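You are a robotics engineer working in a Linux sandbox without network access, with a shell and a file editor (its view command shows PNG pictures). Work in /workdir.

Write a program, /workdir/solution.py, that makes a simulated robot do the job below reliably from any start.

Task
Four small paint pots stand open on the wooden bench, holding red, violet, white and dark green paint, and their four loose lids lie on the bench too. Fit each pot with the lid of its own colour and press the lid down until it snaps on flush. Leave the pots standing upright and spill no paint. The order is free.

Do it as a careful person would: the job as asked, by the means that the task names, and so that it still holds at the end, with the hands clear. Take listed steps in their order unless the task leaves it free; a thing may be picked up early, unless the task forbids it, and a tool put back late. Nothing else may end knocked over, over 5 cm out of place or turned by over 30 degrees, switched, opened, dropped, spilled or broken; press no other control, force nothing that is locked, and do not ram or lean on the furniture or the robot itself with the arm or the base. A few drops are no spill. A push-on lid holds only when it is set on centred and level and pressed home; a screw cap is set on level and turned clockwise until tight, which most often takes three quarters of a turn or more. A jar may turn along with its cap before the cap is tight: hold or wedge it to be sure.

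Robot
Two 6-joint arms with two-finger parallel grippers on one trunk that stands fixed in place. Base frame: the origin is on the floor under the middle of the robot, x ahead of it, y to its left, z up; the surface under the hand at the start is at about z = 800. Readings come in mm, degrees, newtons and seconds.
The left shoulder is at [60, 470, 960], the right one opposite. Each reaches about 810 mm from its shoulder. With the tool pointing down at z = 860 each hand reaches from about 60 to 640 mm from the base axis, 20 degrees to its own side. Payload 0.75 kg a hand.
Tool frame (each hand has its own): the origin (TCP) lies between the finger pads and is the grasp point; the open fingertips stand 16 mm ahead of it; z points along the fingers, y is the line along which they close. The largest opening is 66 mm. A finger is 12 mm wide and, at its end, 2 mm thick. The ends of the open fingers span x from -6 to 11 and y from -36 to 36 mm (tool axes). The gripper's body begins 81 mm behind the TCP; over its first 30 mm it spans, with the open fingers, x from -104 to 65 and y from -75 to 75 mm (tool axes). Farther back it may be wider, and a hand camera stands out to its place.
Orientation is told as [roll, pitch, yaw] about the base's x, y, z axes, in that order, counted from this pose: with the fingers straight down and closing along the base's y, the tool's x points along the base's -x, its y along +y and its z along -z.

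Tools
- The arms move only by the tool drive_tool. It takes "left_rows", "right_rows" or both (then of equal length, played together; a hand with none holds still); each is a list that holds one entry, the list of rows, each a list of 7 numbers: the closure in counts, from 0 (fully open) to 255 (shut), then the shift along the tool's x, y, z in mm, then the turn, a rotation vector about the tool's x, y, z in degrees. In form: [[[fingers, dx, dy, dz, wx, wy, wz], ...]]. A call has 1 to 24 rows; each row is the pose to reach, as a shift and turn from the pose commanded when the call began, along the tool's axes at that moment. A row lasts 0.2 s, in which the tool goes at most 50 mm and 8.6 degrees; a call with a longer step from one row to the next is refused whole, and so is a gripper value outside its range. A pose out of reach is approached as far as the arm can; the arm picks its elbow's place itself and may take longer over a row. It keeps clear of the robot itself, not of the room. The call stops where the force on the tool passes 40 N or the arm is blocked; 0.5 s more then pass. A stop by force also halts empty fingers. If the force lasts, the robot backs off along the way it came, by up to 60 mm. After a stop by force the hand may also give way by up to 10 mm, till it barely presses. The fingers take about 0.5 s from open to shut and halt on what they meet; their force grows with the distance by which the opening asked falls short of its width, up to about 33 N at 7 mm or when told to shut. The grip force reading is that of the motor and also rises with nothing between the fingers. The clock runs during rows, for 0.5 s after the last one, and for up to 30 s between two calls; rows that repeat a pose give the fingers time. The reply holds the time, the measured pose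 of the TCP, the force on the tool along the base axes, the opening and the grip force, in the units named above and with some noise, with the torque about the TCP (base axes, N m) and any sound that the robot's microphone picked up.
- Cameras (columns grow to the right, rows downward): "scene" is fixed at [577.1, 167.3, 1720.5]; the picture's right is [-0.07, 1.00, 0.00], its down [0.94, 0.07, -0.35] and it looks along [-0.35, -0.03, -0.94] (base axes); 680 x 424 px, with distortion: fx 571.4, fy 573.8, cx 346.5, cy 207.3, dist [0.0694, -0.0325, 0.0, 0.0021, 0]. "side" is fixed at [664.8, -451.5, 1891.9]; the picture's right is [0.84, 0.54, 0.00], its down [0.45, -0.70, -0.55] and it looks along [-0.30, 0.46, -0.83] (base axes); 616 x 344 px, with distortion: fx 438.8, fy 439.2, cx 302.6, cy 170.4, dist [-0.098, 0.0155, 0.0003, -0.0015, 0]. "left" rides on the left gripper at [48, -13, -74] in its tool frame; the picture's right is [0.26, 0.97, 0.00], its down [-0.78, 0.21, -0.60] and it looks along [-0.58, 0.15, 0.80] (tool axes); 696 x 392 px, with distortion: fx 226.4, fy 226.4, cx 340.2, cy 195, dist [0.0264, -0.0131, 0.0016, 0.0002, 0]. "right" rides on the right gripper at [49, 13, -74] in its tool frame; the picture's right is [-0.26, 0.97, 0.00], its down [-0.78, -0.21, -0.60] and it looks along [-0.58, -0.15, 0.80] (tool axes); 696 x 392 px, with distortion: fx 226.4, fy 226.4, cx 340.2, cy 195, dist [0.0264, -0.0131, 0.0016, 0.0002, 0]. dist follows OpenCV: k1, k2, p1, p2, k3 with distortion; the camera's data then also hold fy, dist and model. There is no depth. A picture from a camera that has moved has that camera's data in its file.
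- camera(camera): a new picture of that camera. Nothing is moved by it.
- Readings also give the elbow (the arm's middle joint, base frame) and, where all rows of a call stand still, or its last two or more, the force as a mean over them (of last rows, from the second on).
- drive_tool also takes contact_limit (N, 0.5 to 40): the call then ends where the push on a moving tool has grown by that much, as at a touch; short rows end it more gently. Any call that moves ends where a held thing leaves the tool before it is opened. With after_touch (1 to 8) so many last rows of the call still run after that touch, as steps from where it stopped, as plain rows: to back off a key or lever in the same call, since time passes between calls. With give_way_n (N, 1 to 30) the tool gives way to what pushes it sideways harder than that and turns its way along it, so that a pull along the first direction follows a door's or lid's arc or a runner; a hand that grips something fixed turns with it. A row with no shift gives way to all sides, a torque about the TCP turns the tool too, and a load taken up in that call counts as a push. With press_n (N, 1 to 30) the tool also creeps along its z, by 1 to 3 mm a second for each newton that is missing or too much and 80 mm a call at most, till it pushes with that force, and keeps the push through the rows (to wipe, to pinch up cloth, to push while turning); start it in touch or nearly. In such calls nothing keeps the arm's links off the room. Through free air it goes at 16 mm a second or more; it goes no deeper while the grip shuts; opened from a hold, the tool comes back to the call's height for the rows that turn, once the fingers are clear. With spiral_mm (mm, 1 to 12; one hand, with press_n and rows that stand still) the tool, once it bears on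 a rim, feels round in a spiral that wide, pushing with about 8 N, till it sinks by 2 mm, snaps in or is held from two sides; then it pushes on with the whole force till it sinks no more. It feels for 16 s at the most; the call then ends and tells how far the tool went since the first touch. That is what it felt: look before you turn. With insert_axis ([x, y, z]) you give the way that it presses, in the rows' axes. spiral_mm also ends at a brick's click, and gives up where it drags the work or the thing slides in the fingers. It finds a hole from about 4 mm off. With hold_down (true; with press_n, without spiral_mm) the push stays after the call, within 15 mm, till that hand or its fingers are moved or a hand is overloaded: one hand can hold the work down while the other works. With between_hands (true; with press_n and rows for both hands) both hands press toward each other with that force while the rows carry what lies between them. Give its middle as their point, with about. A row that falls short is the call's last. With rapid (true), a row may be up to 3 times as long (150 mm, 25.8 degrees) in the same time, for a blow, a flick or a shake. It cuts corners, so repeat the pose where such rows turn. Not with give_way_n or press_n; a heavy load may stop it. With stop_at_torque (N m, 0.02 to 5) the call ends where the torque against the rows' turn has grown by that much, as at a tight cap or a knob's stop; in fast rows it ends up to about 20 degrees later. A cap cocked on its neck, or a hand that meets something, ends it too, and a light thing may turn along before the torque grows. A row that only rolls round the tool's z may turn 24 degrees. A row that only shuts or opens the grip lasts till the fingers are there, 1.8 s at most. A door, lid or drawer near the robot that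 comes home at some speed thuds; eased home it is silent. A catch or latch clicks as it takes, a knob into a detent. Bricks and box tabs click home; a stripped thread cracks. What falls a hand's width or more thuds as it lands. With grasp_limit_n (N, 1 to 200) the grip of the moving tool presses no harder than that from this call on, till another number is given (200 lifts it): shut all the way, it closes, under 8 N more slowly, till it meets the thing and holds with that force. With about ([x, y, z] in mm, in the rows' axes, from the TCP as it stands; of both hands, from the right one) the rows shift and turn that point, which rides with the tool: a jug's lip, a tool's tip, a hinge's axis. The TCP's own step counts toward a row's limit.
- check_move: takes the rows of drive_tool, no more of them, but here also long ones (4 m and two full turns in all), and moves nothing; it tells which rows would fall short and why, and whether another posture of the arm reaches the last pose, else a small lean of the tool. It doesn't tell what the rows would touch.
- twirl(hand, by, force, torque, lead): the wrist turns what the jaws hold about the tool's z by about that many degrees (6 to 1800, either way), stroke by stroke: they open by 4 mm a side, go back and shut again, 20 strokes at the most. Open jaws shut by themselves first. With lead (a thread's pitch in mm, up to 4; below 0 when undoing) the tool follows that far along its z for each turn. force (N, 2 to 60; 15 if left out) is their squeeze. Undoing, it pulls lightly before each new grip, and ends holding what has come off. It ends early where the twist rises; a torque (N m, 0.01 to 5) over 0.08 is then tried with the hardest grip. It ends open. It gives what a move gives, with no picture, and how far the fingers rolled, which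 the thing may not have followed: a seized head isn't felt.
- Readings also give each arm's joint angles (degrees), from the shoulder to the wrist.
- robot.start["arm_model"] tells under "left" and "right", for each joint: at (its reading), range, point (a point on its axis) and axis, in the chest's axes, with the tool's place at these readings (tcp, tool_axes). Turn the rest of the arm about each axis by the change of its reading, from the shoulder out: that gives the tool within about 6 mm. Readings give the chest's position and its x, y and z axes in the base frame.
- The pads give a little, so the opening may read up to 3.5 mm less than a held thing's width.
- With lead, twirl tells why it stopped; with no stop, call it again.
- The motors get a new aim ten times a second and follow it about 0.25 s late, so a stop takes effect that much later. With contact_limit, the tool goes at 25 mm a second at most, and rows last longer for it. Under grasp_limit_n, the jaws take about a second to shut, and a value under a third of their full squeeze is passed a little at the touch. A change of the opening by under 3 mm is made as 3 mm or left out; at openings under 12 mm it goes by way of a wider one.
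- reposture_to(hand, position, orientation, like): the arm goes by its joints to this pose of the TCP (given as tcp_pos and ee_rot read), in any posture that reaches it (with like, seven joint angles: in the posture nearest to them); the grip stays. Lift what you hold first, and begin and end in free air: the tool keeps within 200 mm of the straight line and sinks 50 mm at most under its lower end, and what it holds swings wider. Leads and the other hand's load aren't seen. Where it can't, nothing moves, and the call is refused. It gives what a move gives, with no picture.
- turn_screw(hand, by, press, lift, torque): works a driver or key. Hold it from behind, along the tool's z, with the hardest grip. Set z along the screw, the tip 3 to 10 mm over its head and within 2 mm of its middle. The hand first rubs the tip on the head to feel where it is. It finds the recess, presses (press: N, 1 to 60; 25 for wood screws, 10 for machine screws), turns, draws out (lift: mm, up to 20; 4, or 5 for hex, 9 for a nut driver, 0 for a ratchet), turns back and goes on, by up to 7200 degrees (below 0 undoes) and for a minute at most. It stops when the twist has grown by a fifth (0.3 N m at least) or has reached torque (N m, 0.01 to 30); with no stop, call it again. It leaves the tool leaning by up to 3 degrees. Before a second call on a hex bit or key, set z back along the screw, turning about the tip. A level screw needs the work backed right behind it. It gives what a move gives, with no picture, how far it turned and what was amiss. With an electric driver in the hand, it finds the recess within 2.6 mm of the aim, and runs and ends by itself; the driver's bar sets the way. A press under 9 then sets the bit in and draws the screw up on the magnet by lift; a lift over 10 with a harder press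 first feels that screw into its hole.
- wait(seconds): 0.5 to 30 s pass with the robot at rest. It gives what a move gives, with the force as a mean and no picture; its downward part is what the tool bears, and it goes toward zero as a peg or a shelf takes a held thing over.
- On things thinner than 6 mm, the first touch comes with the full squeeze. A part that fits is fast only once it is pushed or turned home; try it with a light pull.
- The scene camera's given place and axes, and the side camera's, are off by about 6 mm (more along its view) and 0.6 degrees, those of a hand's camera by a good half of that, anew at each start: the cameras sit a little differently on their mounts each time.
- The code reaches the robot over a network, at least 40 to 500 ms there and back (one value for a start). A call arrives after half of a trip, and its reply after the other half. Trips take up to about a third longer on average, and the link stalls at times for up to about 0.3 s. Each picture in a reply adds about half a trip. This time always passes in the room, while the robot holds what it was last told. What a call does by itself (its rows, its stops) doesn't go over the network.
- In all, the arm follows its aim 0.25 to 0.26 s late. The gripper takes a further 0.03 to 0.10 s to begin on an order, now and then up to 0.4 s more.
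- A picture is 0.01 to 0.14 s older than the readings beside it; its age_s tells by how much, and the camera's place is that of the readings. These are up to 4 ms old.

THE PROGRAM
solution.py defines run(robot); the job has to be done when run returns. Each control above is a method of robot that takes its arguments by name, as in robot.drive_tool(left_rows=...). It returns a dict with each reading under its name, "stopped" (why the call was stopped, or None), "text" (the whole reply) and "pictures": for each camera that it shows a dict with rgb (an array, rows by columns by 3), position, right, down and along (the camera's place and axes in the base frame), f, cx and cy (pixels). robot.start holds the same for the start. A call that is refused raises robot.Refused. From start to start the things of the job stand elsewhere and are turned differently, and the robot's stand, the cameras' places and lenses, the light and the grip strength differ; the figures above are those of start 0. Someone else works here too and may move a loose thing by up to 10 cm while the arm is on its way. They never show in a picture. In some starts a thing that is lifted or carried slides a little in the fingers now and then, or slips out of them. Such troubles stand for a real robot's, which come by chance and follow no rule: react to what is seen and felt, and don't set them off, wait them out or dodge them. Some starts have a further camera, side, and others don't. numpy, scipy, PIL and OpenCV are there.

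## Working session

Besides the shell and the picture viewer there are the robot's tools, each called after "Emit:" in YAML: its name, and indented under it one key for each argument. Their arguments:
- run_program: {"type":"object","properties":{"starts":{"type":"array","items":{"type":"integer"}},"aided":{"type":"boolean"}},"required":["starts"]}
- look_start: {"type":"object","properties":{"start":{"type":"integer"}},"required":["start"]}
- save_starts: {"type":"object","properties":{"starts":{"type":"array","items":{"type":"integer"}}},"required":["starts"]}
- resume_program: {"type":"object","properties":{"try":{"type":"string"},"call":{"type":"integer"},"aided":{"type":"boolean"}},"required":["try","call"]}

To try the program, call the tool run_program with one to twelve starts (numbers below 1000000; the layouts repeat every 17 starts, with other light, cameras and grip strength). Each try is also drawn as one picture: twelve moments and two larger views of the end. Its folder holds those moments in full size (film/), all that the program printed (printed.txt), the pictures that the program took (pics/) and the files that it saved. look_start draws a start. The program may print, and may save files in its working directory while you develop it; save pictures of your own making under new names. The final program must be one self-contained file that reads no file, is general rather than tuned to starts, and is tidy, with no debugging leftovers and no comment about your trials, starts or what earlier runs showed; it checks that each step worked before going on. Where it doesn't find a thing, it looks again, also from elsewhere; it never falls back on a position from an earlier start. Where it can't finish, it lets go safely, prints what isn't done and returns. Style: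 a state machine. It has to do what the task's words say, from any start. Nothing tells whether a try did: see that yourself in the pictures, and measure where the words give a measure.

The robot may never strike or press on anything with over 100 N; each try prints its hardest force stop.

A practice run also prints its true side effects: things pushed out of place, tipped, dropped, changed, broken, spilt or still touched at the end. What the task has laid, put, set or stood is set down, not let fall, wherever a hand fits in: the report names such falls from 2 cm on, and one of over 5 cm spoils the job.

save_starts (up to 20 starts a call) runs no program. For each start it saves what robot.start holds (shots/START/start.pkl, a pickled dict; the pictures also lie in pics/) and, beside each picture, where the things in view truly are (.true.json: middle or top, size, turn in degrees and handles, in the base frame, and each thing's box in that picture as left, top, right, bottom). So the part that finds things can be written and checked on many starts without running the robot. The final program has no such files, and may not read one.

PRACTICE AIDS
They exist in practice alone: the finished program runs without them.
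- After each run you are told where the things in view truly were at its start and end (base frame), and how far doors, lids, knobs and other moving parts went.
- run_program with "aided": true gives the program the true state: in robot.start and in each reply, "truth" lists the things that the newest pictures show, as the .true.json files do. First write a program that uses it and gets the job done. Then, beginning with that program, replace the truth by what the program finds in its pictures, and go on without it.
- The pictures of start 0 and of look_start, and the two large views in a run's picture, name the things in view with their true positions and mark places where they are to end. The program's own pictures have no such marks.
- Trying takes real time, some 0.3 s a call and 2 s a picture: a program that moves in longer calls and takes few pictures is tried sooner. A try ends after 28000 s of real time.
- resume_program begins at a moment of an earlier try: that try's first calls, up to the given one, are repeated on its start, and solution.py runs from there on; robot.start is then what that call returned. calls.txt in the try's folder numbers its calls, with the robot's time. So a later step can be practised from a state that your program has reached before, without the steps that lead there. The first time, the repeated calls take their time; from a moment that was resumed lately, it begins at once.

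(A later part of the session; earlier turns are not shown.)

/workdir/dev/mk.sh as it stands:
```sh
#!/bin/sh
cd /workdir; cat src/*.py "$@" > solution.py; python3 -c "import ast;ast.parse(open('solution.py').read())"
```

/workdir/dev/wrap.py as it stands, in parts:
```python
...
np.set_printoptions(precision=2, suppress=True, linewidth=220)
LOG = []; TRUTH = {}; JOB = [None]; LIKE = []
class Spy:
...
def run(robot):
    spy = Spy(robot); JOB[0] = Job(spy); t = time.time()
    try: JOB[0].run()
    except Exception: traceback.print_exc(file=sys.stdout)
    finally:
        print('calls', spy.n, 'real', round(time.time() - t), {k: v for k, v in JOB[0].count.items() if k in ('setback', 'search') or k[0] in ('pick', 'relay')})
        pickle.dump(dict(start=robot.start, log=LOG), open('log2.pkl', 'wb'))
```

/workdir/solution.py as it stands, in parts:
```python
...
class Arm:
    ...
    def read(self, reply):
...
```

```bash
cd /workdir; cat dev/land.sh; for s in 8 12 14 16 21 24; do echo "== $s"; grep -E "^[a-z_]+: |flush|Not |STOP|UNDERSIDE|Traceback|^calls" runs/024_start$s/printed.txt | cut -c1-200; done
```

```text
#!/bin/sh
# landings and presses in brief
for r in "$@"; do echo "== $r"; grep -E "set_on|line_up|look.* T |heard|measure (lidded|pot 1)|^[a-z_]+: |STOP|Not |^calls|Traceback|Error" /workdir/runs/$r/printed.txt | sed -E 's/ +/ /g; s/w52.[0-9] \[[^]]*\]//; s/dyaw [-0-9.]+ //; s/\.0([] ,])/\1/g' | cut -c1-170; done
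== 8
The dark green lid sits flush on its pot.
The white lid sits flush on its pot.
The violet lid sits flush on its pot.
The red lid sits flush on its pot.
calls 271 real 736 {('pick', 'dark green'): 1, ('pick', 'white'): 1, ('pick', 'violet'): 1, ('pick', 'red'): 1}
== 12
The white lid sits flush on its pot.
The red lid sits flush on its pot.
The violet lid sits flush on its pot.
The dark green lid sits flush on its pot.
calls 315 real 957 {('pick', 'white'): 1, ('pick', 'red'): 1, ('pick', 'violet'): 1, ('pick', 'dark green'): 1}
== 14
The white lid sits flush on its pot.
The dark green lid sits flush on its pot.
The violet lid sits flush on its pot.
The red lid sits flush on its pot.
calls 272 real 717 {('pick', 'white'): 1, ('pick', 'dark green'): 1, ('pick', 'violet'): 1, ('pick', 'red'): 1}
== 16
The violet lid sits flush on its pot.
The red lid sits flush on its pot.
The dark green lid sits flush on its pot.
The white lid sits flush on its pot.
calls 309 real 1272 {('pick', 'violet'): 1, ('pick', 'red'): 1, ('pick', 'dark green'): 2, ('pick', 'white'): 2}
== 21
The dark green lid sits flush on its pot.
The red lid sits flush on its pot.
The violet lid sits flush on its pot.
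The white lid sits flush on its pot.
calls 291 real 740 {('pick', 'dark green'): 1, ('pick', 'red'): 1, ('pick', 'violet'): 1, ('pick', 'white'): 2}
== 24
The red lid sits flush on its pot.
The violet lid sits flush on its pot.
The dark green lid sits flush on its pot.
The white lid sits flush on its pot.
calls 299 real 802 {('pick', 'red'): 1, ('pick', 'violet'): 1, ('pick', 'dark green'): 1, ('pick', 'white'): 2}
```

View /workdir/runs/024_start24/film.png

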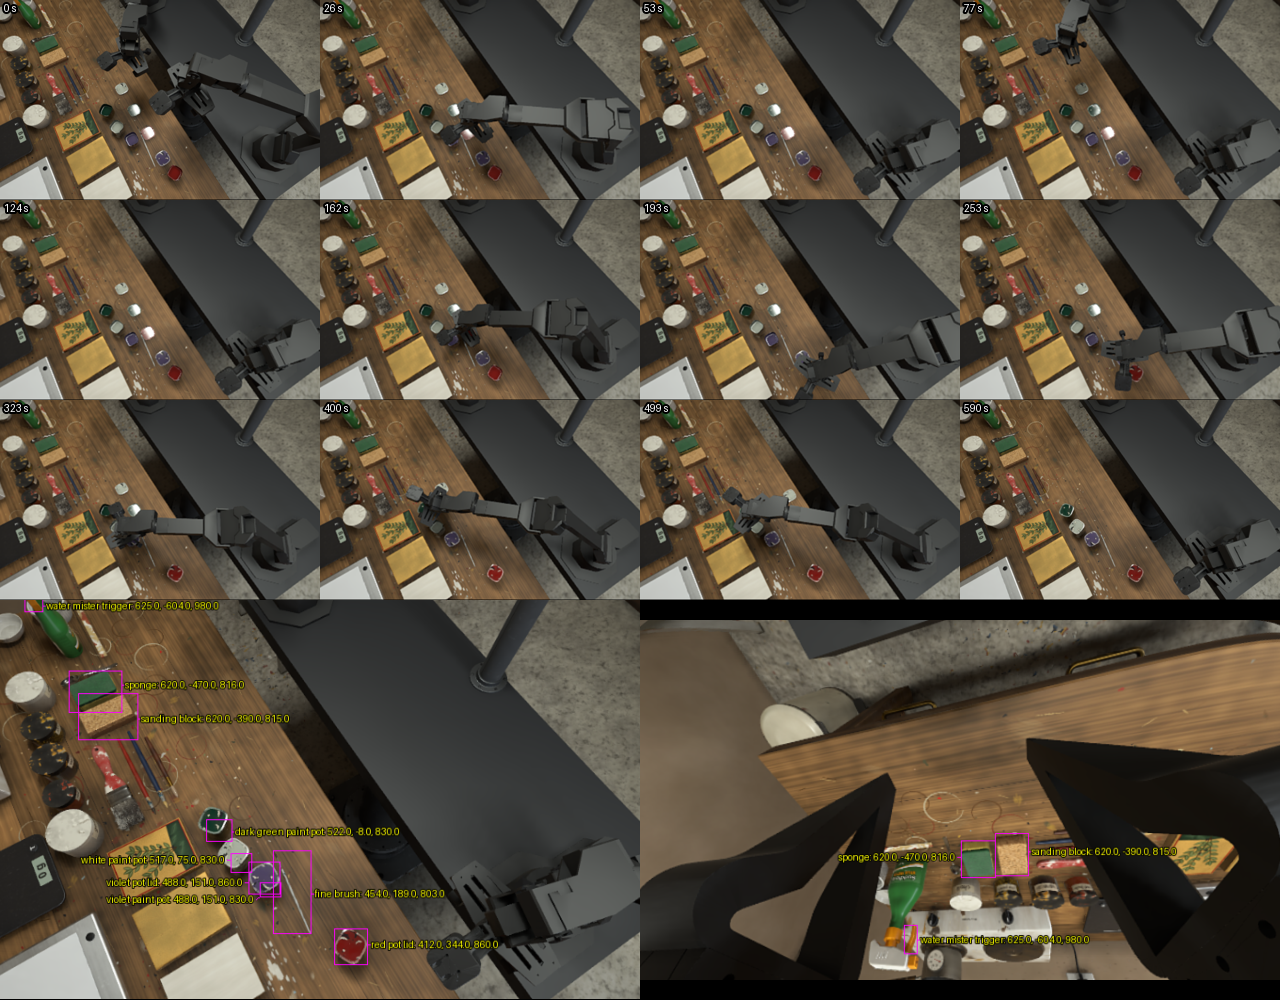

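```bash
cd /workdir; python3 - <<'EOF'
p='/workdir/dev/wrap.py'; s=open(p).read()
s=s.replace("""LOG = []; TRUTH = {}""","""import builtins, io, re
TRACE = io.StringIO()
def print(*a, **k): builtins.print(*a, file=TRACE)
LOG = []; TRUTH = {}""")
s=s.replace("traceback.print_exc(file=sys.stdout)","traceback.print_exc(file=TRACE)")
s+="""        open('trace.txt', 'w').write(TRACE.getvalue())
        lines = TRACE.getvalue().splitlines()
        builtins.print(sum('sits flush' in l for l in lines), 'flush;', '; '.join(l.strip()[:70] for l in lines if re.match(r'[a-z_]+: |Not |Traceback|calls', l))[-700:])
"""
open(p,'w').write(s)
EOF
sed -i 's/printed.txt/trace.txt/' dev/land.sh; dev/mk.sh dev/wrap.py; tail -12 solution.py
```

```text
        print('     pots', {c[:3]: p[:2, 3].astype(int).tolist() for c, p in b.pots.items()}, 'lids', {c[:3]: p[:3, 3].astype(int).tolist() for c, p in b.lids.items()})
trace(Bench, 'note', after=on_note)
def run(robot):
    spy = Spy(robot); JOB[0] = Job(spy); t = time.time()
    try: JOB[0].run()
    except Exception: traceback.print_exc(file=TRACE)
    finally:
        print('calls', spy.n, 'real', round(time.time() - t), {k: v for k, v in JOB[0].count.items() if k in ('setback', 'search') or k[0] in ('pick', 'relay')})
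        pickle.dump(dict(start=robot.start, log=LOG), open('log2.pkl', 'wb'))
        open('trace.txt', 'w').write(TRACE.getvalue())
        lines = TRACE.getvalue().splitlines()
        builtins.print(sum('sits flush' in l for l in lines), 'flush;', '; '.join(l.strip()[:70] for l in lines if re.match(r'[a-z_]+: |Not |Traceback|calls', l))[-700:])
```

Emit:
run_program:
  starts: [50,51,53,54,55,56,57,58,59,60,61,62]
  aided: true

```text
start 50: the program ran to its end; ended at 1174 s after 517 calls; force stops 0; side effects: none; picture: runs/025_start50/film.png
truly, at the start (base frame, mm): red paint pot middle [474.0, 305.0, 830.0], turned 163.0 degrees; violet paint pot middle [477.0, 167.0, 830.0], turned -82.0 degrees; white paint pot middle [440.0, 84.0, 830.0], turned -178.0 degrees; dark green paint pot middle [445.0, -122.0, 830.0], turned -65.0 degrees; violet pot lid middle [370.0, 270.0, 804.0], turned -90.0 degrees; dark green pot lid middle [370.0, 30.0, 804.0], turned -90.0 degrees; white pot lid middle [370.0, -90.0, 804.0], turned -90.0 degrees; bare lime panel middle [615.0, 405.0, 809.0], turned -88.0 degrees; gessoed panel middle [615.0, 265.0, 809.0], turned -91.0 degrees; red pot lid middle [370.0, 150.0, 804.0], turned -90.0 degrees; fine brush middle [520.0, 130.0, 803.0], turned 93.0 degrees; drying rack middle [630.0, 620.0, 850.0], turned -90.0 degrees; gilded panel middle [615.0, 125.0, 809.0], turned -89.0 degrees; agate burnisher middle [518.0, -210.0, 806.0], turned 90.0 degrees; varnish brush middle [547.0, -223.0, 806.0], turned 90.0 degrees; finished olive panel middle [615.0, -15.0, 809.0], turned -92.0 degrees
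truly, at the end (base frame, mm): red paint pot middle [474.0, 305.0, 830.0], turned 164.0 degrees; violet paint pot middle [476.0, 168.0, 830.0], turned -82.0 degrees; white paint pot middle [440.0, 84.0, 830.0], turned -178.0 degrees; dark green paint pot middle [445.0, -123.0, 830.0], turned -65.0 degrees; red pot lid middle [474.0, 305.0, 860.0], turned -16.0 degrees; water mister trigger middle [575.0, -604.0, 980.0], turned to -0.0 degrees (shut 0.0, open 20.0); violet pot lid middle [476.0, 168.0, 860.0], turned -82.0 degrees; sanding block middle [570.0, -390.0, 815.0], turned 0.0 degrees; sponge middle [570.0, -470.0, 816.0]; dark green pot lid middle [445.0, -123.0, 860.0], turned 115.0 degrees; agate burnisher middle [518.0, -210.0, 806.0], turned 90.0 degrees; water mister middle [575.0, -635.0, 912.0], turned -90.0 degrees; teaspoon middle [565.0, -535.0, 807.0], turned 0.0 degrees; varnish brush middle [547.0, -223.0, 806.0], turned 90.0 degrees; white pot lid middle [337.0, -73.0, 804.0], turned 90.0 degrees; stirring stick middle [515.0, -660.0, 802.0], turned -90.0 degrees
truly, parts that move: light box power button slides from 0 (shut) to 2 (open) mm: -0 at the start, -0 to -0 on the way, -0 at the end; water mister trigger turns from 0 (shut) to 20 (open) degrees: -0 at the start, -0 to -0 on the way, -0 at the end
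3 flush; bring: the lid has slipped out of the fingers; Not done: the white pot is not closed.; calls 517 real 1514 {('pick', 'violet'): 1, ('pick', 'red'): 1, ('pick

start 51: the program ran to its end; ended at 543 s after 295 calls; force stops 0; side effects: none; picture: runs/025_start51/film.png
truly, at the start (base frame, mm): red paint pot middle [411.0, 381.0, 830.0], turned -137.0 degrees; violet paint pot middle [467.0, 197.0, 830.0], turned 81.0 degrees; white paint pot middle [472.0, 10.0, 830.0], turned 154.0 degrees; dark green paint pot middle [460.0, -117.0, 830.0], turned -94.0 degrees; white pot lid middle [370.0, -90.0, 804.0], turned -90.0 degrees; dark green pot lid middle [370.0, 30.0, 804.0], turned -90.0 degrees; agate burnisher middle [518.0, -210.0, 806.0], turned 90.0 degrees; red pot lid middle [370.0, 150.0, 804.0], turned -90.0 degrees; varnish brush middle [547.0, -223.0, 806.0], turned 90.0 degrees; bole brush middle [575.0, -220.0, 805.0], turned 90.0 degrees; finished olive panel middle [615.0, -15.0, 809.0], turned -92.0 degrees; violet pot lid middle [370.0, 270.0, 804.0], turned -90.0 degrees; fine brush middle [436.0, 242.0, 803.0], turned -105.0 degrees; flat gesso brush middle [625.0, -220.0, 808.0], turned 90.0 degrees; card drawer middle [469.0, -198.0, 670.0], slid to 0.0 (shut 0.0, open 340.0); gilded panel middle [615.0, 125.0, 809.0], turned -89.0 degrees
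truly, at the end (base frame, mm): red paint pot middle [408.0, 381.0, 830.0], turned -138.0 degrees; violet paint pot middle [467.0, 197.0, 830.0], turned 80.0 degrees; white paint pot middle [470.0, 7.0, 830.0], turned 153.0 degrees; dark green paint pot middle [458.0, -116.0, 830.0], turned -93.0 degrees; red pot lid middle [408.0, 381.0, 860.0], turned -138.0 degrees; fine brush middle [436.0, 242.0, 803.0], turned -105.0 degrees; violet pot lid middle [467.0, 197.0, 860.0], turned -10.0 degrees; water mister trigger middle [575.0, -604.0, 980.0], turned to -0.0 degrees (shut 0.0, open 20.0); sanding block middle [570.0, -390.0, 815.0], turned 0.0 degrees; sponge middle [570.0, -470.0, 816.0]; dark green pot lid middle [458.0, -116.0, 860.0], turned 176.0 degrees; agate burnisher middle [518.0, -210.0, 806.0], turned 90.0 degrees; water mister middle [575.0, -635.0, 912.0], turned -90.0 degrees; teaspoon middle [565.0, -535.0, 807.0], turned 0.0 degrees; varnish brush middle [547.0, -223.0, 806.0], turned 90.0 degrees; stirring stick middle [515.0, -660.0, 802.0], turned -90.0 degrees
truly, parts that move: card drawer slides from 0 (shut) to 340 (open) mm: 0 at the start, 0 to 0 on the way, 0 at the end; water mister trigger turns from 0 (shut) to 20 (open) degrees: -0 at the start, -0 to -0 on the way, -0 at the end; gilding drawer slides from 0 (shut) to 340 (open) mm: 0 at the start, 0 to 0 on the way, 0 at the end; light box power button slides from 0 (shut) to 2 (open) mm: -0 at the start, -0 to -0 on the way, -0 at the end
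4 flush; calls 295 real 853 {('pick', 'violet'): 1, ('pick', 'red'): 1, ('pick'

start 53: the program ran to its end; ended at 554 s after 274 calls; force stops 0; side effects: none; picture: runs/025_start53/film.png
truly, at the start (base frame, mm): red paint pot middle [466.0, 331.0, 830.0], turned 89.0 degrees; violet paint pot middle [453.0, 77.0, 830.0], turned -90.0 degrees; white paint pot middle [451.0, -81.0, 830.0], turned 18.0 degrees; dark green paint pot middle [423.0, -256.0, 830.0], turned -3.0 degrees; violet pot lid middle [370.0, 220.0, 804.0], turned -90.0 degrees; red pot lid middle [370.0, 100.0, 804.0], turned -90.0 degrees; white pot lid middle [370.0, -140.0, 804.0], turned -90.0 degrees; dark green pot lid middle [370.0, -20.0, 804.0], turned -90.0 degrees; fine brush middle [490.0, 34.0, 803.0], turned 85.0 degrees; gessoed panel middle [615.0, 215.0, 809.0], turned -91.0 degrees; agate burnisher middle [518.0, -260.0, 806.0], turned 90.0 degrees; gilded panel middle [615.0, 75.0, 809.0], turned -89.0 degrees; varnish brush middle [547.0, -273.0, 806.0], turned 90.0 degrees; gilding drawer middle [469.0, 107.0, 670.0], slid to 0.0 (shut 0.0, open 340.0); finished olive panel middle [615.0, -65.0, 809.0], turned -92.0 degrees; bole brush middle [575.0, -270.0, 805.0], turned 90.0 degrees
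truly, at the end (base frame, mm): red paint pot middle [465.0, 331.0, 830.0], turned 89.0 degrees; violet paint pot middle [453.0, 78.0, 830.0], turned -90.0 degrees; white paint pot middle [450.0, -82.0, 830.0], turned 18.0 degrees; dark green paint pot middle [423.0, -257.0, 830.0], turned -3.0 degrees; red pot lid middle [465.0, 331.0, 860.0], turned -90.0 degrees; dark green pot lid middle [423.0, -257.0, 860.0], turned -93.0 degrees; agate burnisher middle [518.0, -260.0, 806.0], turned 90.0 degrees; sanding block middle [570.0, -440.0, 815.0], turned 0.0 degrees; water mister trigger middle [575.0, -654.0, 980.0], turned to -0.0 degrees (shut 0.0, open 20.0); sponge middle [570.0, -520.0, 816.0]; varnish brush middle [547.0, -273.0, 806.0], turned 90.0 degrees; violet pot lid middle [453.0, 78.0, 860.0], turned -90.0 degrees; bole brush middle [575.0, -270.0, 805.0], turned 90.0 degrees; white pot lid middle [450.0, -82.0, 860.0], turned -71.0 degrees; bare lime panel middle [615.0, 355.0, 809.0], turned -88.0 degrees
truly, parts that move: gilding drawer slides from 0 (shut) to 340 (open) mm: 0 at the start, 0 to 0 on the way, 0 at the end; brush drawer slides from 0 (shut) to 340 (open) mm: 0 at the start, 0 to 0 on the way, 0 at the end; water mister trigger turns from 0 (shut) to 20 (open) degrees: -0 at the start, -0 to -0 on the way, -0 at the end; light box power button slides from 0 (shut) to 2 (open) mm: -0 at the start, -0 to -0 on the way, -0 at the end; card drawer slides from 0 (shut) to 340 (open) mm: 0 at the start, 0 to 0 on the way, 0 at the end
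4 flush; calls 274 real 851 {('pick', 'dark green'): 1, ('pick', 'white'): 1, (

start 54: the program ran to its end; ended at 514 s after 286 calls; force stops 0; side effects: none; picture: runs/025_start54/film.png
truly, at the start (base frame, mm): red paint pot middle [479.0, 265.0, 830.0], turned 105.0 degrees; violet paint pot middle [445.0, 55.0, 830.0], turned -50.0 degrees; white paint pot middle [463.0, -187.0, 830.0], turned -9.0 degrees; dark green paint pot middle [369.0, -270.0, 830.0], turned 146.0 degrees; red pot lid middle [370.0, 50.0, 804.0], turned -90.0 degrees; violet pot lid middle [370.0, 170.0, 804.0], turned -90.0 degrees; fine brush middle [488.0, 46.0, 803.0], turned 119.0 degrees; dark green pot lid middle [370.0, -70.0, 804.0], turned -90.0 degrees; white pot lid middle [370.0, -190.0, 804.0], turned -90.0 degrees; gilded panel middle [615.0, 25.0, 809.0], turned -89.0 degrees; gessoed panel middle [615.0, 165.0, 809.0], turned -91.0 degrees; agate burnisher middle [518.0, -310.0, 806.0], turned 90.0 degrees; varnish brush middle [547.0, -323.0, 806.0], turned 90.0 degrees; finished olive panel middle [615.0, -115.0, 809.0], turned -92.0 degrees; bare lime panel middle [615.0, 305.0, 809.0], turned -88.0 degrees; bole brush middle [575.0, -320.0, 805.0], turned 90.0 degrees
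truly, at the end (base frame, mm): red paint pot middle [479.0, 266.0, 830.0], turned 106.0 degrees; violet paint pot middle [445.0, 55.0, 830.0], turned -50.0 degrees; white paint pot middle [462.0, -187.0, 830.0], turned -8.0 degrees; dark green paint pot middle [367.0, -270.0, 830.0], turned 146.0 degrees; dark green pot lid middle [367.0, -270.0, 860.0], turned -124.0 degrees; red pot lid middle [479.0, 266.0, 860.0], turned -75.0 degrees; white pot lid middle [462.0, -187.0, 860.0], turned 171.0 degrees; agate burnisher middle [518.0, -310.0, 806.0], turned 90.0 degrees; varnish brush middle [547.0, -323.0, 806.0], turned 90.0 degrees; sanding block middle [570.0, -490.0, 815.0], turned 0.0 degrees; bole brush middle [575.0, -320.0, 805.0], turned 90.0 degrees; sponge middle [570.0, -570.0, 816.0]; drying rack middle [630.0, 520.0, 850.0], turned -90.0 degrees
truly, parts that move: water mister trigger turns from 0 (shut) to 20 (open) degrees: -0 at the start, -0 to -0 on the way, -0 at the end; light box power button slides from 0 (shut) to 2 (open) mm: -0 at the start, -0 to -0 on the way, -0 at the end
4 flush; find_pot: the violet pot has been moved; calls 286 real 819 {('pick', 'dark green'): 1, 'setback': 1, ('pick',

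start 55: the program ran to its end; ended at 524 s after 292 calls; force stops 0; side effects: none; picture: runs/025_start55/film.png
truly, at the start (base frame, mm): red paint pot middle [376.0, 308.0, 830.0], turned 64.0 degrees; violet paint pot middle [481.0, 185.0, 830.0], turned 45.0 degrees; white paint pot middle [443.0, 59.0, 830.0], turned 122.0 degrees; dark green paint pot middle [425.0, -259.0, 830.0], turned 4.0 degrees; white pot lid middle [370.0, -140.0, 804.0], turned -90.0 degrees; dark green pot lid middle [370.0, -20.0, 804.0], turned -90.0 degrees; violet pot lid middle [370.0, 220.0, 804.0], turned -90.0 degrees; fine brush middle [470.0, 240.0, 803.0], turned -147.0 degrees; red pot lid middle [370.0, 100.0, 804.0], turned -90.0 degrees; agate burnisher middle [518.0, -260.0, 806.0], turned 90.0 degrees; gessoed panel middle [615.0, 215.0, 809.0], turned -91.0 degrees; bare lime panel middle [615.0, 355.0, 809.0], turned -88.0 degrees; varnish brush middle [547.0, -273.0, 806.0], turned 90.0 degrees; finished olive panel middle [615.0, -65.0, 809.0], turned -92.0 degrees; gilded panel middle [615.0, 75.0, 809.0], turned -89.0 degrees; bole brush middle [575.0, -270.0, 805.0], turned 90.0 degrees
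truly, at the end (base frame, mm): red paint pot middle [377.0, 308.0, 830.0], turned 64.0 degrees; violet paint pot middle [481.0, 185.0, 830.0], turned 44.0 degrees; white paint pot middle [442.0, 60.0, 830.0], turned 122.0 degrees; dark green paint pot middle [424.0, -259.0, 830.0], turned 4.0 degrees; red pot lid middle [377.0, 308.0, 860.0], turned -117.0 degrees; dark green pot lid middle [424.0, -259.0, 860.0], turned -176.0 degrees; fine brush middle [470.0, 240.0, 803.0], turned -147.0 degrees; violet pot lid middle [481.0, 185.0, 860.0], turned 134.0 degrees; agate burnisher middle [518.0, -260.0, 806.0], turned 90.0 degrees; sanding block middle [570.0, -440.0, 815.0], turned 0.0 degrees; water mister trigger middle [575.0, -654.0, 980.0], turned to -0.0 degrees (shut 0.0, open 20.0); sponge middle [570.0, -520.0, 816.0]; varnish brush middle [547.0, -273.0, 806.0], turned 90.0 degrees; bole brush middle [575.0, -270.0, 805.0], turned 90.0 degrees; bare lime panel middle [615.0, 355.0, 809.0], turned -88.0 degrees; white pot lid middle [442.0, 60.0, 860.0], turned 32.0 degrees
truly, parts that move: water mister trigger turns from 0 (shut) to 20 (open) degrees: -0 at the start, -0 to -0 on the way, -0 at the end; gilding drawer slides from 0 (shut) to 340 (open) mm: 0 at the start, 0 to 0 on the way, 0 at the end; light box power button slides from 0 (shut) to 2 (open) mm: -0 at the start, -0 to -0 on the way, -0 at the end; card drawer slides from 0 (shut) to 340 (open) mm: 0 at the start, 0 to 0 on the way, 0 at the end
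4 flush; calls 292 real 817 {('pick', 'dark green'): 1, ('pick', 'red'): 1, ('p

start 56: the program ran to its end; ended at 608 s after 265 calls; force stops 0; side effects: none; picture: runs/025_start56/film.png
truly, at the start (base frame, mm): red paint pot middle [369.0, 249.0, 830.0], turned -29.0 degrees; violet paint pot middle [454.0, 80.0, 830.0], turned 135.0 degrees; white paint pot middle [461.0, -91.0, 830.0], turned 76.0 degrees; dark green paint pot middle [442.0, -185.0, 830.0], turned 171.0 degrees; dark green pot lid middle [370.0, -70.0, 804.0], turned -90.0 degrees; violet pot lid middle [370.0, 170.0, 804.0], turned -90.0 degrees; white pot lid middle [370.0, -190.0, 804.0], turned -90.0 degrees; fine brush middle [390.0, 89.0, 803.0], turned -45.0 degrees; red pot lid middle [370.0, 50.0, 804.0], turned -90.0 degrees; gessoed panel middle [615.0, 165.0, 809.0], turned -91.0 degrees; bare lime panel middle [615.0, 305.0, 809.0], turned -88.0 degrees; finished olive panel middle [615.0, -115.0, 809.0], turned -92.0 degrees; agate burnisher middle [518.0, -310.0, 806.0], turned 90.0 degrees; gilded panel middle [615.0, 25.0, 809.0], turned -89.0 degrees; varnish brush middle [547.0, -323.0, 806.0], turned 90.0 degrees; bole brush middle [575.0, -320.0, 805.0], turned 90.0 degrees
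truly, at the end (base frame, mm): red paint pot middle [369.0, 249.0, 830.0], turned -28.0 degrees; violet paint pot middle [454.0, 80.0, 830.0], turned 135.0 degrees; white paint pot middle [461.0, -93.0, 830.0], turned 76.0 degrees; dark green paint pot middle [442.0, -186.0, 830.0], turned 171.0 degrees; red pot lid middle [369.0, 249.0, 860.0], turned -118.0 degrees; dark green pot lid middle [442.0, -186.0, 860.0], turned -8.0 degrees; agate burnisher middle [518.0, -310.0, 806.0], turned 90.0 degrees; varnish brush middle [547.0, -323.0, 806.0], turned 90.0 degrees; sanding block middle [570.0, -490.0, 815.0], turned 0.0 degrees; bole brush middle [575.0, -320.0, 805.0], turned 90.0 degrees; sponge middle [570.0, -570.0, 816.0]; white pot lid middle [461.0, -93.0, 860.0], turned -13.0 degrees; drying rack middle [630.0, 520.0, 850.0], turned -90.0 degrees; fine brush middle [390.0, 89.0, 803.0], turned -45.0 degrees; violet pot lid middle [454.0, 80.0, 860.0], turned 44.0 degrees; water mister trigger middle [575.0, -704.0, 980.0], turned to -0.0 degrees (shut 0.0, open 20.0)
truly, parts that move: water mister trigger turns from 0 (shut) to 20 (open) degrees: -0 at the start, -0 to -0 on the way, -0 at the end; light box power button slides from 0 (shut) to 2 (open) mm: -0 at the start, -0 to -0 on the way, -0 at the end
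4 flush; calls 265 real 892 {('pick', 'white'): 1, ('pick', 'dark green'): 1, (

start 57: the program ran to its end; ended at 562 s after 278 calls; force stops 0; side effects: none; picture: runs/025_start57/film.png
truly, at the start (base frame, mm): red paint pot middle [466.0, 250.0, 830.0], turned -172.0 degrees; violet paint pot middle [467.0, 94.0, 830.0], turned -2.0 degrees; white paint pot middle [482.0, -12.0, 830.0], turned 148.0 degrees; dark green paint pot middle [453.0, -145.0, 830.0], turned -123.0 degrees; violet pot lid middle [370.0, 170.0, 804.0], turned -90.0 degrees; fine brush middle [518.0, 136.0, 817.0], turned 173.0 degrees; red pot lid middle [370.0, 50.0, 804.0], turned -90.0 degrees; dark green pot lid middle [370.0, -70.0, 804.0], turned -90.0 degrees; white pot lid middle [370.0, -190.0, 804.0], turned -90.0 degrees; gessoed panel middle [615.0, 165.0, 809.0], turned -91.0 degrees; bare lime panel middle [615.0, 305.0, 809.0], turned -88.0 degrees; gilded panel middle [615.0, 25.0, 809.0], turned -89.0 degrees; agate burnisher middle [518.0, -310.0, 806.0], turned 90.0 degrees; finished olive panel middle [615.0, -115.0, 809.0], turned -92.0 degrees; varnish brush middle [547.0, -323.0, 806.0], turned 90.0 degrees; bole brush middle [575.0, -320.0, 805.0], turned 90.0 degrees
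truly, at the end (base frame, mm): red paint pot middle [466.0, 251.0, 830.0], turned -172.0 degrees; violet paint pot middle [466.0, 95.0, 830.0], turned -2.0 degrees; white paint pot middle [480.0, -15.0, 830.0], turned 148.0 degrees; dark green paint pot middle [452.0, -146.0, 830.0], turned -123.0 degrees; red pot lid middle [466.0, 251.0, 860.0], turned -82.0 degrees; agate burnisher middle [518.0, -310.0, 806.0], turned 90.0 degrees; dark green pot lid middle [452.0, -146.0, 860.0], turned -122.0 degrees; varnish brush middle [547.0, -323.0, 806.0], turned 90.0 degrees; sanding block middle [570.0, -490.0, 815.0], turned 0.0 degrees; bole brush middle [575.0, -320.0, 805.0], turned 90.0 degrees; sponge middle [570.0, -570.0, 816.0]; violet pot lid middle [466.0, 95.0, 860.0], turned -2.0 degrees; drying rack middle [630.0, 520.0, 850.0], turned -90.0 degrees; water mister trigger middle [575.0, -704.0, 980.0], turned to -0.0 degrees (shut 0.0, open 20.0)
truly, parts that move: water mister trigger turns from 0 (shut) to 20 (open) degrees: -0 at the start, -0 to -0 on the way, -0 at the end; light box power button slides from 0 (shut) to 2 (open) mm: -0 at the start, -0 to -0 on the way, -0 at the end
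4 flush; calls 278 real 866 {('pick', 'dark green'): 1, ('pick', 'white'): 1, (

start 58: the program ran to its end; ended at 560 s after 297 calls; force stops 0; side effects: none; picture: runs/025_start58/film.png
truly, at the start (base frame, mm): red paint pot middle [412.0, 343.0, 830.0], turned -63.0 degrees; violet paint pot middle [490.0, 149.0, 830.0], turned 89.0 degrees; white paint pot middle [518.0, 74.0, 830.0], turned 113.0 degrees; dark green paint pot middle [524.0, -12.0, 830.0], turned -141.0 degrees; white pot lid middle [420.0, -90.0, 804.0], turned -90.0 degrees; dark green pot lid middle [420.0, 30.0, 804.0], turned -90.0 degrees; violet pot lid middle [420.0, 270.0, 804.0], turned -90.0 degrees; red pot lid middle [419.0, 150.0, 804.0], turned -91.0 degrees; fine brush middle [454.0, 189.0, 803.0], turned -96.0 degrees; agate burnisher middle [568.0, -210.0, 806.0], turned 90.0 degrees; varnish brush middle [597.0, -223.0, 806.0], turned 90.0 degrees; finished olive panel middle [665.0, -15.0, 809.0], turned -92.0 degrees; bole brush middle [625.0, -220.0, 805.0], turned 90.0 degrees; gilded panel middle [665.0, 125.0, 809.0], turned -89.0 degrees; gessoed panel middle [665.0, 265.0, 809.0], turned -91.0 degrees; flat gesso brush middle [675.0, -220.0, 808.0], turned 90.0 degrees
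truly, at the end (base frame, mm): red paint pot middle [412.0, 343.0, 830.0], turned -63.0 degrees; violet paint pot middle [489.0, 151.0, 830.0], turned 89.0 degrees; white paint pot middle [518.0, 74.0, 830.0], turned 113.0 degrees; dark green paint pot middle [523.0, -11.0, 830.0], turned -141.0 degrees; red pot lid middle [412.0, 343.0, 860.0], turned -63.0 degrees; fine brush middle [454.0, 189.0, 803.0], turned -96.0 degrees; violet pot lid middle [489.0, 151.0, 860.0], turned 89.0 degrees; water mister trigger middle [625.0, -604.0, 980.0], turned to -0.0 degrees (shut 0.0, open 20.0); sanding block middle [620.0, -390.0, 815.0], turned 0.0 degrees; sponge middle [620.0, -470.0, 816.0]
truly, parts that move: water mister trigger turns from 0 (shut) to 20 (open) degrees: -0 at the start, -0 to -0 on the way, -0 at the end; light box power button slides from 0 (shut) to 2 (open) mm: -0 at the start, -0 to -0 on the way, -0 at the end; gilding drawer slides from 0 (shut) to 340 (open) mm: 0 at the start, 0 to 0 on the way, 0 at the end; card drawer slides from 0 (shut) to 340 (open) mm: 0 at the start, 0 to 0 on the way, 0 at the end
4 flush; calls 297 real 872 {('pick', 'red'): 1, ('pick', 'violet'): 1, ('pick'

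start 59: the program ran to its end; ended at 503 s after 266 calls; force stops 0; side effects: none; picture: runs/025_start59/film.png
truly, at the start (base frame, mm): red paint pot middle [418.0, 313.0, 830.0], turned 10.0 degrees; violet paint pot middle [445.0, 109.0, 830.0], turned -170.0 degrees; white paint pot middle [445.0, -135.0, 830.0], turned 80.0 degrees; dark green paint pot middle [436.0, -213.0, 830.0], turned -117.0 degrees; white pot lid middle [370.0, -140.0, 804.0], turned -90.0 degrees; violet pot lid middle [370.0, 220.0, 804.0], turned -90.0 degrees; red pot lid middle [370.0, 100.0, 804.0], turned -90.0 degrees; dark green pot lid middle [370.0, -20.0, 804.0], turned -90.0 degrees; fine brush middle [410.0, 61.0, 803.0], turned 4.0 degrees; agate burnisher middle [518.0, -260.0, 806.0], turned 90.0 degrees; varnish brush middle [547.0, -273.0, 806.0], turned 90.0 degrees; gessoed panel middle [615.0, 215.0, 809.0], turned -91.0 degrees; bole brush middle [575.0, -270.0, 805.0], turned 90.0 degrees; gilded panel middle [615.0, 75.0, 809.0], turned -89.0 degrees; bare lime panel middle [615.0, 355.0, 809.0], turned -88.0 degrees; finished olive panel middle [615.0, -65.0, 809.0], turned -92.0 degrees
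truly, at the end (base frame, mm): red paint pot middle [417.0, 314.0, 830.0], turned 10.0 degrees; violet paint pot middle [445.0, 110.0, 830.0], turned -170.0 degrees; white paint pot middle [445.0, -136.0, 830.0], turned 80.0 degrees; dark green paint pot middle [435.0, -213.0, 830.0], turned -117.0 degrees; red pot lid middle [417.0, 314.0, 860.0], turned -170.0 degrees; dark green pot lid middle [435.0, -213.0, 860.0], turned -117.0 degrees; white pot lid middle [445.0, -136.0, 860.0], turned -8.0 degrees; agate burnisher middle [518.0, -260.0, 806.0], turned 90.0 degrees; sanding block middle [570.0, -440.0, 815.0], turned 0.0 degrees; water mister trigger middle [575.0, -654.0, 980.0], turned to -0.0 degrees (shut 0.0, open 20.0); sponge middle [570.0, -520.0, 816.0]; violet pot lid middle [445.0, 110.0, 860.0], turned 100.0 degrees; varnish brush middle [547.0, -273.0, 806.0], turned 90.0 degrees; bole brush middle [575.0, -270.0, 805.0], turned 90.0 degrees; bare lime panel middle [615.0, 355.0, 809.0], turned -88.0 degrees; drying rack middle [630.0, 570.0, 850.0], turned -90.0 degrees
truly, parts that move: water mister trigger turns from 0 (shut) to 20 (open) degrees: -0 at the start, -0 to -0 on the way, -0 at the end; light box power button slides from 0 (shut) to 2 (open) mm: -0 at the start, -0 to -0 on the way, -0 at the end
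4 flush; calls 266 real 772 {('pick', 'dark green'): 1, ('pick', 'white'): 1, (

start 60: the simulator could not run this start; take another

start 61: the program ran to its end; ended at 779 s after 397 calls; force stops 0; side effects: none; picture: runs/025_start61/film.png
truly, at the start (base frame, mm): red paint pot middle [463.0, 345.0, 830.0], turned 118.0 degrees; violet paint pot middle [528.0, 196.0, 830.0], turned 63.0 degrees; white paint pot middle [502.0, 24.0, 830.0], turned -28.0 degrees; dark green paint pot middle [533.0, -106.0, 830.0], turned 122.0 degrees; white pot lid middle [420.0, -140.0, 804.0], turned -90.0 degrees; dark green pot lid middle [420.0, -20.0, 804.0], turned -90.0 degrees; violet pot lid middle [420.0, 220.0, 804.0], turned -90.0 degrees; red pot lid middle [420.0, 100.0, 804.0], turned -90.0 degrees; fine brush middle [514.0, 251.0, 803.0], turned -122.0 degrees; agate burnisher middle [568.0, -260.0, 806.0], turned 90.0 degrees
truly, at the end (base frame, mm): red paint pot middle [461.0, 345.0, 830.0], turned 118.0 degrees; violet paint pot middle [528.0, 195.0, 830.0], turned 63.0 degrees; white paint pot middle [496.0, 19.0, 830.0], turned -28.0 degrees; dark green paint pot middle [532.0, -107.0, 830.0], turned 123.0 degrees; red pot lid middle [461.0, 345.0, 860.0], turned 29.0 degrees; fine brush middle [514.0, 251.0, 803.0], turned -122.0 degrees; violet pot lid middle [528.0, 195.0, 860.0], turned -117.0 degrees; agate burnisher middle [568.0, -260.0, 806.0], turned 90.0 degrees; sanding block middle [620.0, -440.0, 815.0], turned 0.0 degrees; water mister trigger middle [625.0, -654.0, 980.0], turned to -0.0 degrees (shut 0.0, open 20.0)
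truly, parts that move: gilding drawer slides from 0 (shut) to 340 (open) mm: 0 at the start, 0 to 0 on the way, 0 at the end; brush drawer slides from 0 (shut) to 340 (open) mm: 0 at the start, 0 to 0 on the way, 0 at the end; light box power button slides from 0 (shut) to 2 (open) mm: -0 at the start, -0 to -0 on the way, -0 at the end; card drawer slides from 0 (shut) to 340 (open) mm: 0 at the start, 0 to 0 on the way, 0 at the end; water mister trigger turns from 0 (shut) to 20 (open) degrees: -0 at the start, -0 to -0 on the way, -0 at the end
4 flush; set_on: the lid has slipped out of the fingers; bring: the hand cannot bring the white lid to its pot; calls 397 real 1101 {('pick', 'red'): 2, 'setback': 2, 'search': 1, ('

start 62: the program ran to its end; ended at 570 s after 309 calls; force stops 0; side effects: none; picture: runs/025_start62/film.png
truly, at the start (base frame, mm): red paint pot middle [467.0, 351.0, 830.0], turned 93.0 degrees; violet paint pot middle [464.0, 119.0, 830.0], turned -12.0 degrees; white paint pot middle [461.0, -26.0, 830.0], turned 89.0 degrees; dark green paint pot middle [370.0, -181.0, 830.0], turned -152.0 degrees; white pot lid middle [370.0, -90.0, 804.0], turned -90.0 degrees; dark green pot lid middle [370.0, 30.0, 804.0], turned -90.0 degrees; red pot lid middle [370.0, 150.0, 804.0], turned -90.0 degrees; agate burnisher middle [518.0, -210.0, 806.0], turned 90.0 degrees; violet pot lid middle [370.0, 270.0, 804.0], turned -90.0 degrees; varnish brush middle [547.0, -223.0, 806.0], turned 90.0 degrees; bole brush middle [575.0, -220.0, 805.0], turned 90.0 degrees; finished olive panel middle [615.0, -15.0, 809.0], turned -92.0 degrees; fine brush middle [517.0, 150.0, 817.0], turned 160.0 degrees; flat gesso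 brush middle [625.0, -220.0, 808.0], turned 90.0 degrees; gilded panel middle [615.0, 125.0, 809.0], turned -89.0 degrees; gesso lid middle [725.0, -140.0, 858.0], turned -90.0 degrees
truly, at the end (base frame, mm): red paint pot middle [467.0, 351.0, 830.0], turned 93.0 degrees; violet paint pot middle [463.0, 120.0, 830.0], turned -12.0 degrees; white paint pot middle [461.0, -26.0, 830.0], turned 89.0 degrees; dark green paint pot middle [370.0, -182.0, 830.0], turned -152.0 degrees; red pot lid middle [467.0, 351.0, 860.0], turned -87.0 degrees; dark green pot lid middle [370.0, -182.0, 860.0], turned 28.0 degrees; water mister trigger middle [575.0, -604.0, 980.0], turned to -0.0 degrees (shut 0.0, open 20.0); sanding block middle [570.0, -390.0, 815.0], turned 0.0 degrees; sponge middle [570.0, -470.0, 816.0]; violet pot lid middle [463.0, 120.0, 860.0], turned -102.0 degrees; agate burnisher middle [518.0, -210.0, 806.0], turned 90.0 degrees; water mister middle [575.0, -635.0, 912.0], turned -90.0 degrees; varnish brush middle [547.0, -223.0, 806.0], turned 90.0 degrees; teaspoon middle [565.0, -535.0, 807.0], turned 0.0 degrees; bare lime panel middle [615.0, 405.0, 809.0], turned -88.0 degrees; stirring stick middle [515.0, -660.0, 802.0], turned -90.0 degrees
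truly, parts that move: water mister trigger turns from 0 (shut) to 20 (open) degrees: -0 at the start, -0 to -0 on the way, -0 at the end; light box power button slides from 0 (shut) to 2 (open) mm: -0 at the start, -0 to -0 on the way, -0 at the end
4 flush; calls 309 real 868 {('pick', 'violet'): 1, ('pick', 'red'): 1, ('pick'
```

```bash
cd /workdir; grep -n "slipped" runs/025_start50/trace.txt; awk '/slipped/{f=1} f' runs/025_start50/trace.txt | cut -c1-420 | head -24; echo; echo ==54; grep -B3 -A6 "has been moved" runs/025_start54/trace.txt | cut -c1-300; grep -A2 -m1 "seen" runs/025_start54/trace.txt | cut -c1-600; echo ==61; grep -B12 -A8 "cannot bring" runs/025_start61/trace.txt | cut -c1-220
```

```text
136:bring: the lid has slipped out of the fingers
bring: the lid has slipped out of the fingers
[300] recover white left (0, 0.2, '') 
[301] choose white left (0, 0.2, '') 
[301] search white left (0, 0.2, '') 
     seen lid10/vio[462, 159]0.86 lid10/red[462, 296]0.67 pot3/whi[425, 75]0.74 pot3/whi[381, 19]0.56 lid3/whi[391, -24]0.65 lid10/dar[443, -125]0.88 pot3/whi[393, -52]0.66 pot3/whi[439, 84]0.62
     pots {'red': [462, 296], 'vio': [462, 159], 'whi': [425, 75], 'dar': [443, -125]} lids {'whi': [391, -24, 807]}
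[332] choose white right (0, 0.2, '') 
[333] find_pot white left (16, 2.3, '') 
    measure [425.64  75.01 860.2 ] gap [ 0.64  0.01  0.6  -0.    0.    1.58]
[342] find_lid white left (16, 2.3, '') 
[348] grasp white left (16, 2.3, '') c1.0 q[ 59.  49.  60. -14.  56.  41.]
    look 352  w65.5 [] 
    recognise [0.22, 0.17, 0.19, 0.23] None
    measure [391.08 -24.72 806.54] gap [ 1.08 -0.72 -0.46 -0.1  -0.04  0.42]
      share 0.92
      UNDERSIDE
    bear 0 F[-8.5 15.  -0.6] moved [-0.98 -1.16  5.62] dq [ 0.09 -0.61  0.08  0.2   0.2  -0.36]
    bear 0 F[-11.6  19.8   0.5] moved [ 0.09 -2.11 10.1 ] dq [ 0.09 -0.87 -0.26  0.09  0.51 -0.17]
    look 358 lid-goal [ 1.81 -4.31  1.64 -0.32 -0.09  0.21] grip [-0.  0.  0.  0.  0.  0.] w52.4 [] 
[359] turn_over white left (16, 2.3, '') 
    look 364  w65.7 [] 
    recognise [0.3, 0.32, 0.25, 0.7] [16.54  5.8   3.07  6.49 -2.01 -2.51]
    reach right 4 calls [-0.59  0.2  -1.03 -0.12  0.03  0.1 ] [ 39.  15. 116. 113.  53. -49.]
    look 370  w65.7 [] 

==54
The dark green lid sits flush on its pot.
[120] choose dark green right (0, 0.4, '') 
[121] find_pot violet left (0, 0.2, '') 
find_pot: the violet pot has been moved
[130] recover violet left (0, 0.2, '') 
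[131] choose violet left (0, 0.2, '') 
[131] find_pot violet left (8, 0.6, '') 
    measure [452.77  55.51 859.83] gap [-0.23 -0.49  0.23  0.   -0.    1.92]
[140] find_lid violet left (8, 0.6, '') 
[146] grasp violet left (8, 0.6, '') c0.2 q[ 40.  26. 103.   9.  49. -58.]
     seen pot3/vio[452, 55]0.88 pot3/red[488, 265]0.80 lid3/vio[378, 170]0.88 lid3/red[378, 50]0.72 lid3/dar[378, -68]0.50 pot3/dar[355, -260]0.92 pot3/whi[448, -176]0.86 pot3/vio[425, 64]0.74 lid3/whi[355, -181]0.90 lid3/dar[353, -62]0.87 lid3/red[351, 57]0.52
     pots {'red': [488, 265], 'vio': [452, 55], 'whi': [448, -176], 'dar': [355, -260]} lids {'red': [378, 50, 807], 'vio': [378, 170, 807], 'whi': [355, -181, 807], 'dar': [353, -62, 807]}
[63] choose None right None 
==61
    bear 0 F[-6.5 -7.2 -2.3] moved [0.58 0.54 5.97] dq [-0.02 -0.54  0.06  0.07 -0.07  0.04]
    look 327 lid-goal [-0.37 -1.06  4.07  0.43 -1.05 -0.73] grip [-0.3  1.4 -1.7  0.3 -4.5 -2. ] w52.6 [0.63, 0.63] T [-1. -2.] z 864.0 tilt 1 dyaw -2.0 pot [502.0, 24.0, 830.0] 0
[327] press white right (30, 4.2, '') 
    bear 8 F[-4.4 -4.5  6.2] moved [-0.9  -0.69 -1.83] dq [ 0.05 -0.01  0.28 -0.12  0.03  0.24]
    look 330 lid-goal [-1.62 -2.16  2.63  4.01 -2.87 -0.67] grip [-0.8  1.4 -1.4  0.3 -8.8 -1.8] w52.6 [0.64, 0.64] T [-2. -3.] z 862.0 tilt 4 dyaw -1.0 pot [502.0, 24.0, 830.0] 0
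    bear 14 F[-4.9 -5.3 10. ] moved [-1.49 -1.28 -2.82] dq [0.   0.   0.38 0.05 0.17 0.1 ]
    look 333 lid-goal [-2.43 -2.66  1.97  5.56 -3.25 -0.63] grip [ -0.7   1.4  -1.4   0.6 -10.7  -1.8] w52.6 [0.63, 0.62] T [-2. -2.] z 862.0 tilt 6 dyaw -2.0 pot [501.0, 23.0, 830.0] 0
    bear 20 F[ 8.4  8.6 13.2] moved [-1.7  -1.57 -2.83] dq [-0.01 -0.01  0.39  0.06  0.29 -0.02]
    look 336 lid-goal [-2.38 -2.86  1.91  5.48 -3.06 -0.41] grip [ -0.6   1.4  -1.4   0.6 -10.6  -1.8] w52.6 [0.63, 0.63] T [-2. -2.] z 862.0 tilt 6 dyaw -1.0 pot [501.0, 23.0, 830.0] 0
    bear 26 F[-8.6 -9.8 12.2] moved [-3.32 -3.83 -7.4 ] dq [-0.01  0.27  0.43 -0.11  0.97 -0.01]
    look 339 lid-goal [-4.78 -5.34  2.51  5.12 -2.45 -1.39] grip [ -1.2   1.6   4.    0.9 -11.   -2.9] w52.6 [-0.01, 0.63] T [-1. -3.] z 862.0 tilt 6 dyaw -1.0 pot [499.0, 22.0, 830.0] 0
[340] bring white right (30, 4.2, '') 
bring: the hand cannot bring the white lid to its pot
[340] recover white right (30, 4.2, '') 
[340] put_down white right (30, 4.2, '') 
    bear 0 F[ 9.  15.5  3.1] moved [0.64 2.5  7.5 ] dq [ 0.07 -0.51 -0.3  -0.03  0.07  0.23]
[346] choose white right (30, 4.2, '') 
[346] find_pot white right (36, 2.3, '') 
    measure [494.87  28.71 860.54] gap [-0.13 -1.29  0.94  0.   -0.    0.81]
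[355] find_lid white right (36, 2.3, '') 
[361] grasp white right (36, 2.3, '') c0.4 q[ 63.  46.  73. -24.  28.  32.]
```

```bash
cd /workdir; awk '/slipped/{f=1} f' runs/025_start50/trace.txt | cut -c1-330 | sed -n '25,60p'; grep -A2 -m1 "seen" runs/025_start50/trace.txt | cut -c1-600; echo; grep -B8 "bear 0 F\[-6.5 -7.2 -2.3\]" runs/025_start61/trace.txt | cut -c1-220
```

```text
    recognise [0.32, 0.28, 0.26, 0.65] [-0.46 -0.52  1.1  -0.21  0.17  0.03]
    reach right 1 calls [ 0.55 -0.05  0.43 -0.07 -0.1  -0.1 ] [ 41.  17. 114. 114.  51. -49.]
    look 373  w65.7 [] 
    recognise [0.32, 0.17, 0.3, 0.46] [ 0.02 -0.56  0.28 -0.86  0.06  0.07]
    reach right 1 calls [-0.89 -0.99 -0.25 -0.23 -0.07  0.29] [ 42.  18. 111. 113.  50. -47.]
    reach left 3 calls [-0.39  0.83  0.69  0.06  0.1  -0.04] [ 39.  21. 119. 118.  64.  32.]
    look 382 lid-goal [-38.    11.99 190.22  77.18 -18.72  18.28] grip [  0.4   0.4   2.7  -0.2 -15.9  -0. ] w52.6 [0.31, 0.34] 
[382] put_down white right (16, 2.3, '') 
    bear 0 F[-2.  -3.4  3.6] moved [-0.01  0.95  5.42] dq [ 0.07 -0.72  0.15  0.    0.04 -0.04]
[387] choose white right (16, 2.3, '') 
[387] find_lid white right (8, 3.4, 'RELAY') 
[393] grasp white right (8, 3.4, 'RELAY') c0.0 q[58. 34. 89. -8. 53. 62.]
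    look 397  w65.7 [] 
    recognise [0.24, 0.33, 0.18, 0.5] [-0.25  0.94 -0.16 -0.79 -0.45 -0.18]
    measure [333.79 -72.46 807.55] gap [-0.21  0.54  0.55 -0.06  0.1  -0.59]
      share 0.93
    bear 0 F[5.1 7.4 1.4] moved [1.41 2.39 4.51] dq [ 0.02 -0.3  -0.43 -0.03  0.21 -0.04]
    look 402 lid-goal [ 0.14  2.95  0.25  0.29 -0.37 -0.37] grip [-1.6 -0.1  0.1  0.2 -0.4  0.2] w52.6 [0.72, 0.73] 
[403] put_down white right (8, 3.4, 'RELAY') 
    bear 0 F[4.  4.7 2.3] moved [0.63 1.49 3.48] dq [-0.02 -0.42  0.03  0.18 -0.2  -0.22]
[408] choose white right (8, 3.4, 'RELAY') 
[408] find_lid white right (0, 3.5, 'RELAY') 
[414] grasp white right (0, 3.5, 'RELAY') c0.1 q[ 55.  36.  83.   0.  60. -81.]
    look 418  w65.5 [] 
    recognise [0.29, 0.51, 0.14, 0.23] [ 0.38 -0.74  0.02  1.39  1.37 -0.06]
    measure [334.99 -73.85 807.49] gap [-0.01 -0.85  0.49  0.02 -0.05 -0.03]
      share 0.93
    bear 0 F[-3.7 -5.7 -0.4] moved [0.27 1.07 3.36] dq [ 0.01 -0.26 -0.25  0.09  0.34  0.24]
    look 423 lid-goal [ 1.28  0.54  0.31  0.68  0.28 -0.23] grip [-0.3 -0.2  0.3 -0.5 -0.6  0.1] w52.6 [0.73, 0.73] 
[424] put_down white right (0, 3.5, 'RELAY') 
    bear 0 F[-5.4 -9.   1. ] moved [2.33 3.16 7.31] dq [-0.01 -0.64 -0.42 -0.01  0.08 -0.27]
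[429] choose white right (0, 3.5, 'RELAY') 
[429] find_lid white right (8, 3.9, 'RELAY') 
[435] grasp white right (8, 3.9, 'RELAY') c0.0 q[58. 34. 88. -8. 54. 62.]
    look 439  w65.9 [] 
    recognise [0.32, 0.21, 0.16, 0.52] [ 1.08  0.04 -1.44 -3.98 -1.13  2.17]
     seen pot3/vio[464, 158]0.89 pot3/whi[425, 75]0.86 pot3/red[463, 296]0.72 lid3/vio[358, 262]0.91 lid3/dar[355, 23]0.82 pot3/dar[427, -130]0.50 lid3/red[356, 142]0.69 lid3/whi[353, -97]0.46 pot3/dar[443, -124]0.91 lid3/whi[368, -92]0.88 pot3/whi[439, 83]0.63 lid3/dar[368, 28]0.65
     pots {'red': [463, 296], 'vio': [464, 158], 'whi': [425, 75], 'dar': [443, -124]} lids {'red': [356, 142, 807], 'vio': [358, 262, 807], 'whi': [368, -92, 807], 'dar': [355, 23, 807]}
[63] choose None right None 

    bear 0 F[-6. -7.  2.] moved [0.41 1.38 5.41] dq [ 0.03 -0.63 -0.11  0.45  0.21 -0.58]
    look 313 lid-goal [-0.29  3.24  0.67  0.96 -0.1  -0.11] grip [-1.1  1.6 -0.8  0.7  0.1 -0.2] w52.6 [0.66, 0.82] 
[314] bring white right (30, 4.2, '') 
    look 317 lid-goal [ 5.31  6.05 27.65  3.33 -2.03 -1.28] grip [ 0.3  1.2 -2.1  0.6 -3.8 -1.6] w52.6 [0.66, 0.67] 
    measure [497.57  31.2  860.54] gap [-0.15  0.3   0.14 -0.   -0.    2.75]
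[317] set_on white right (30, 4.2, '') c0.7 q[ 47.  51.  50.   7.  51. -21.]
    look 324 lid-goal [ 0.48  0.16 10.86 -0.04 -1.02 -0.47] grip [-0.2  1.3 -1.8  0.3 -3.5 -1.9] w52.6 [0.65, 0.65] T [ 0. -1.] z 871.0 tilt 1 dyaw -1.0 pot [502.0, 24.0, 830.0] 0
    line_up 4 calls [-0.19 -0.56  0.   -0.49 -0.59 -0.47] gap 7.3
    bear 0 F[-6.5 -7.2 -2.3] moved [0.58 0.54 5.97] dq [-0.02 -0.54  0.06  0.07 -0.07  0.04]
```

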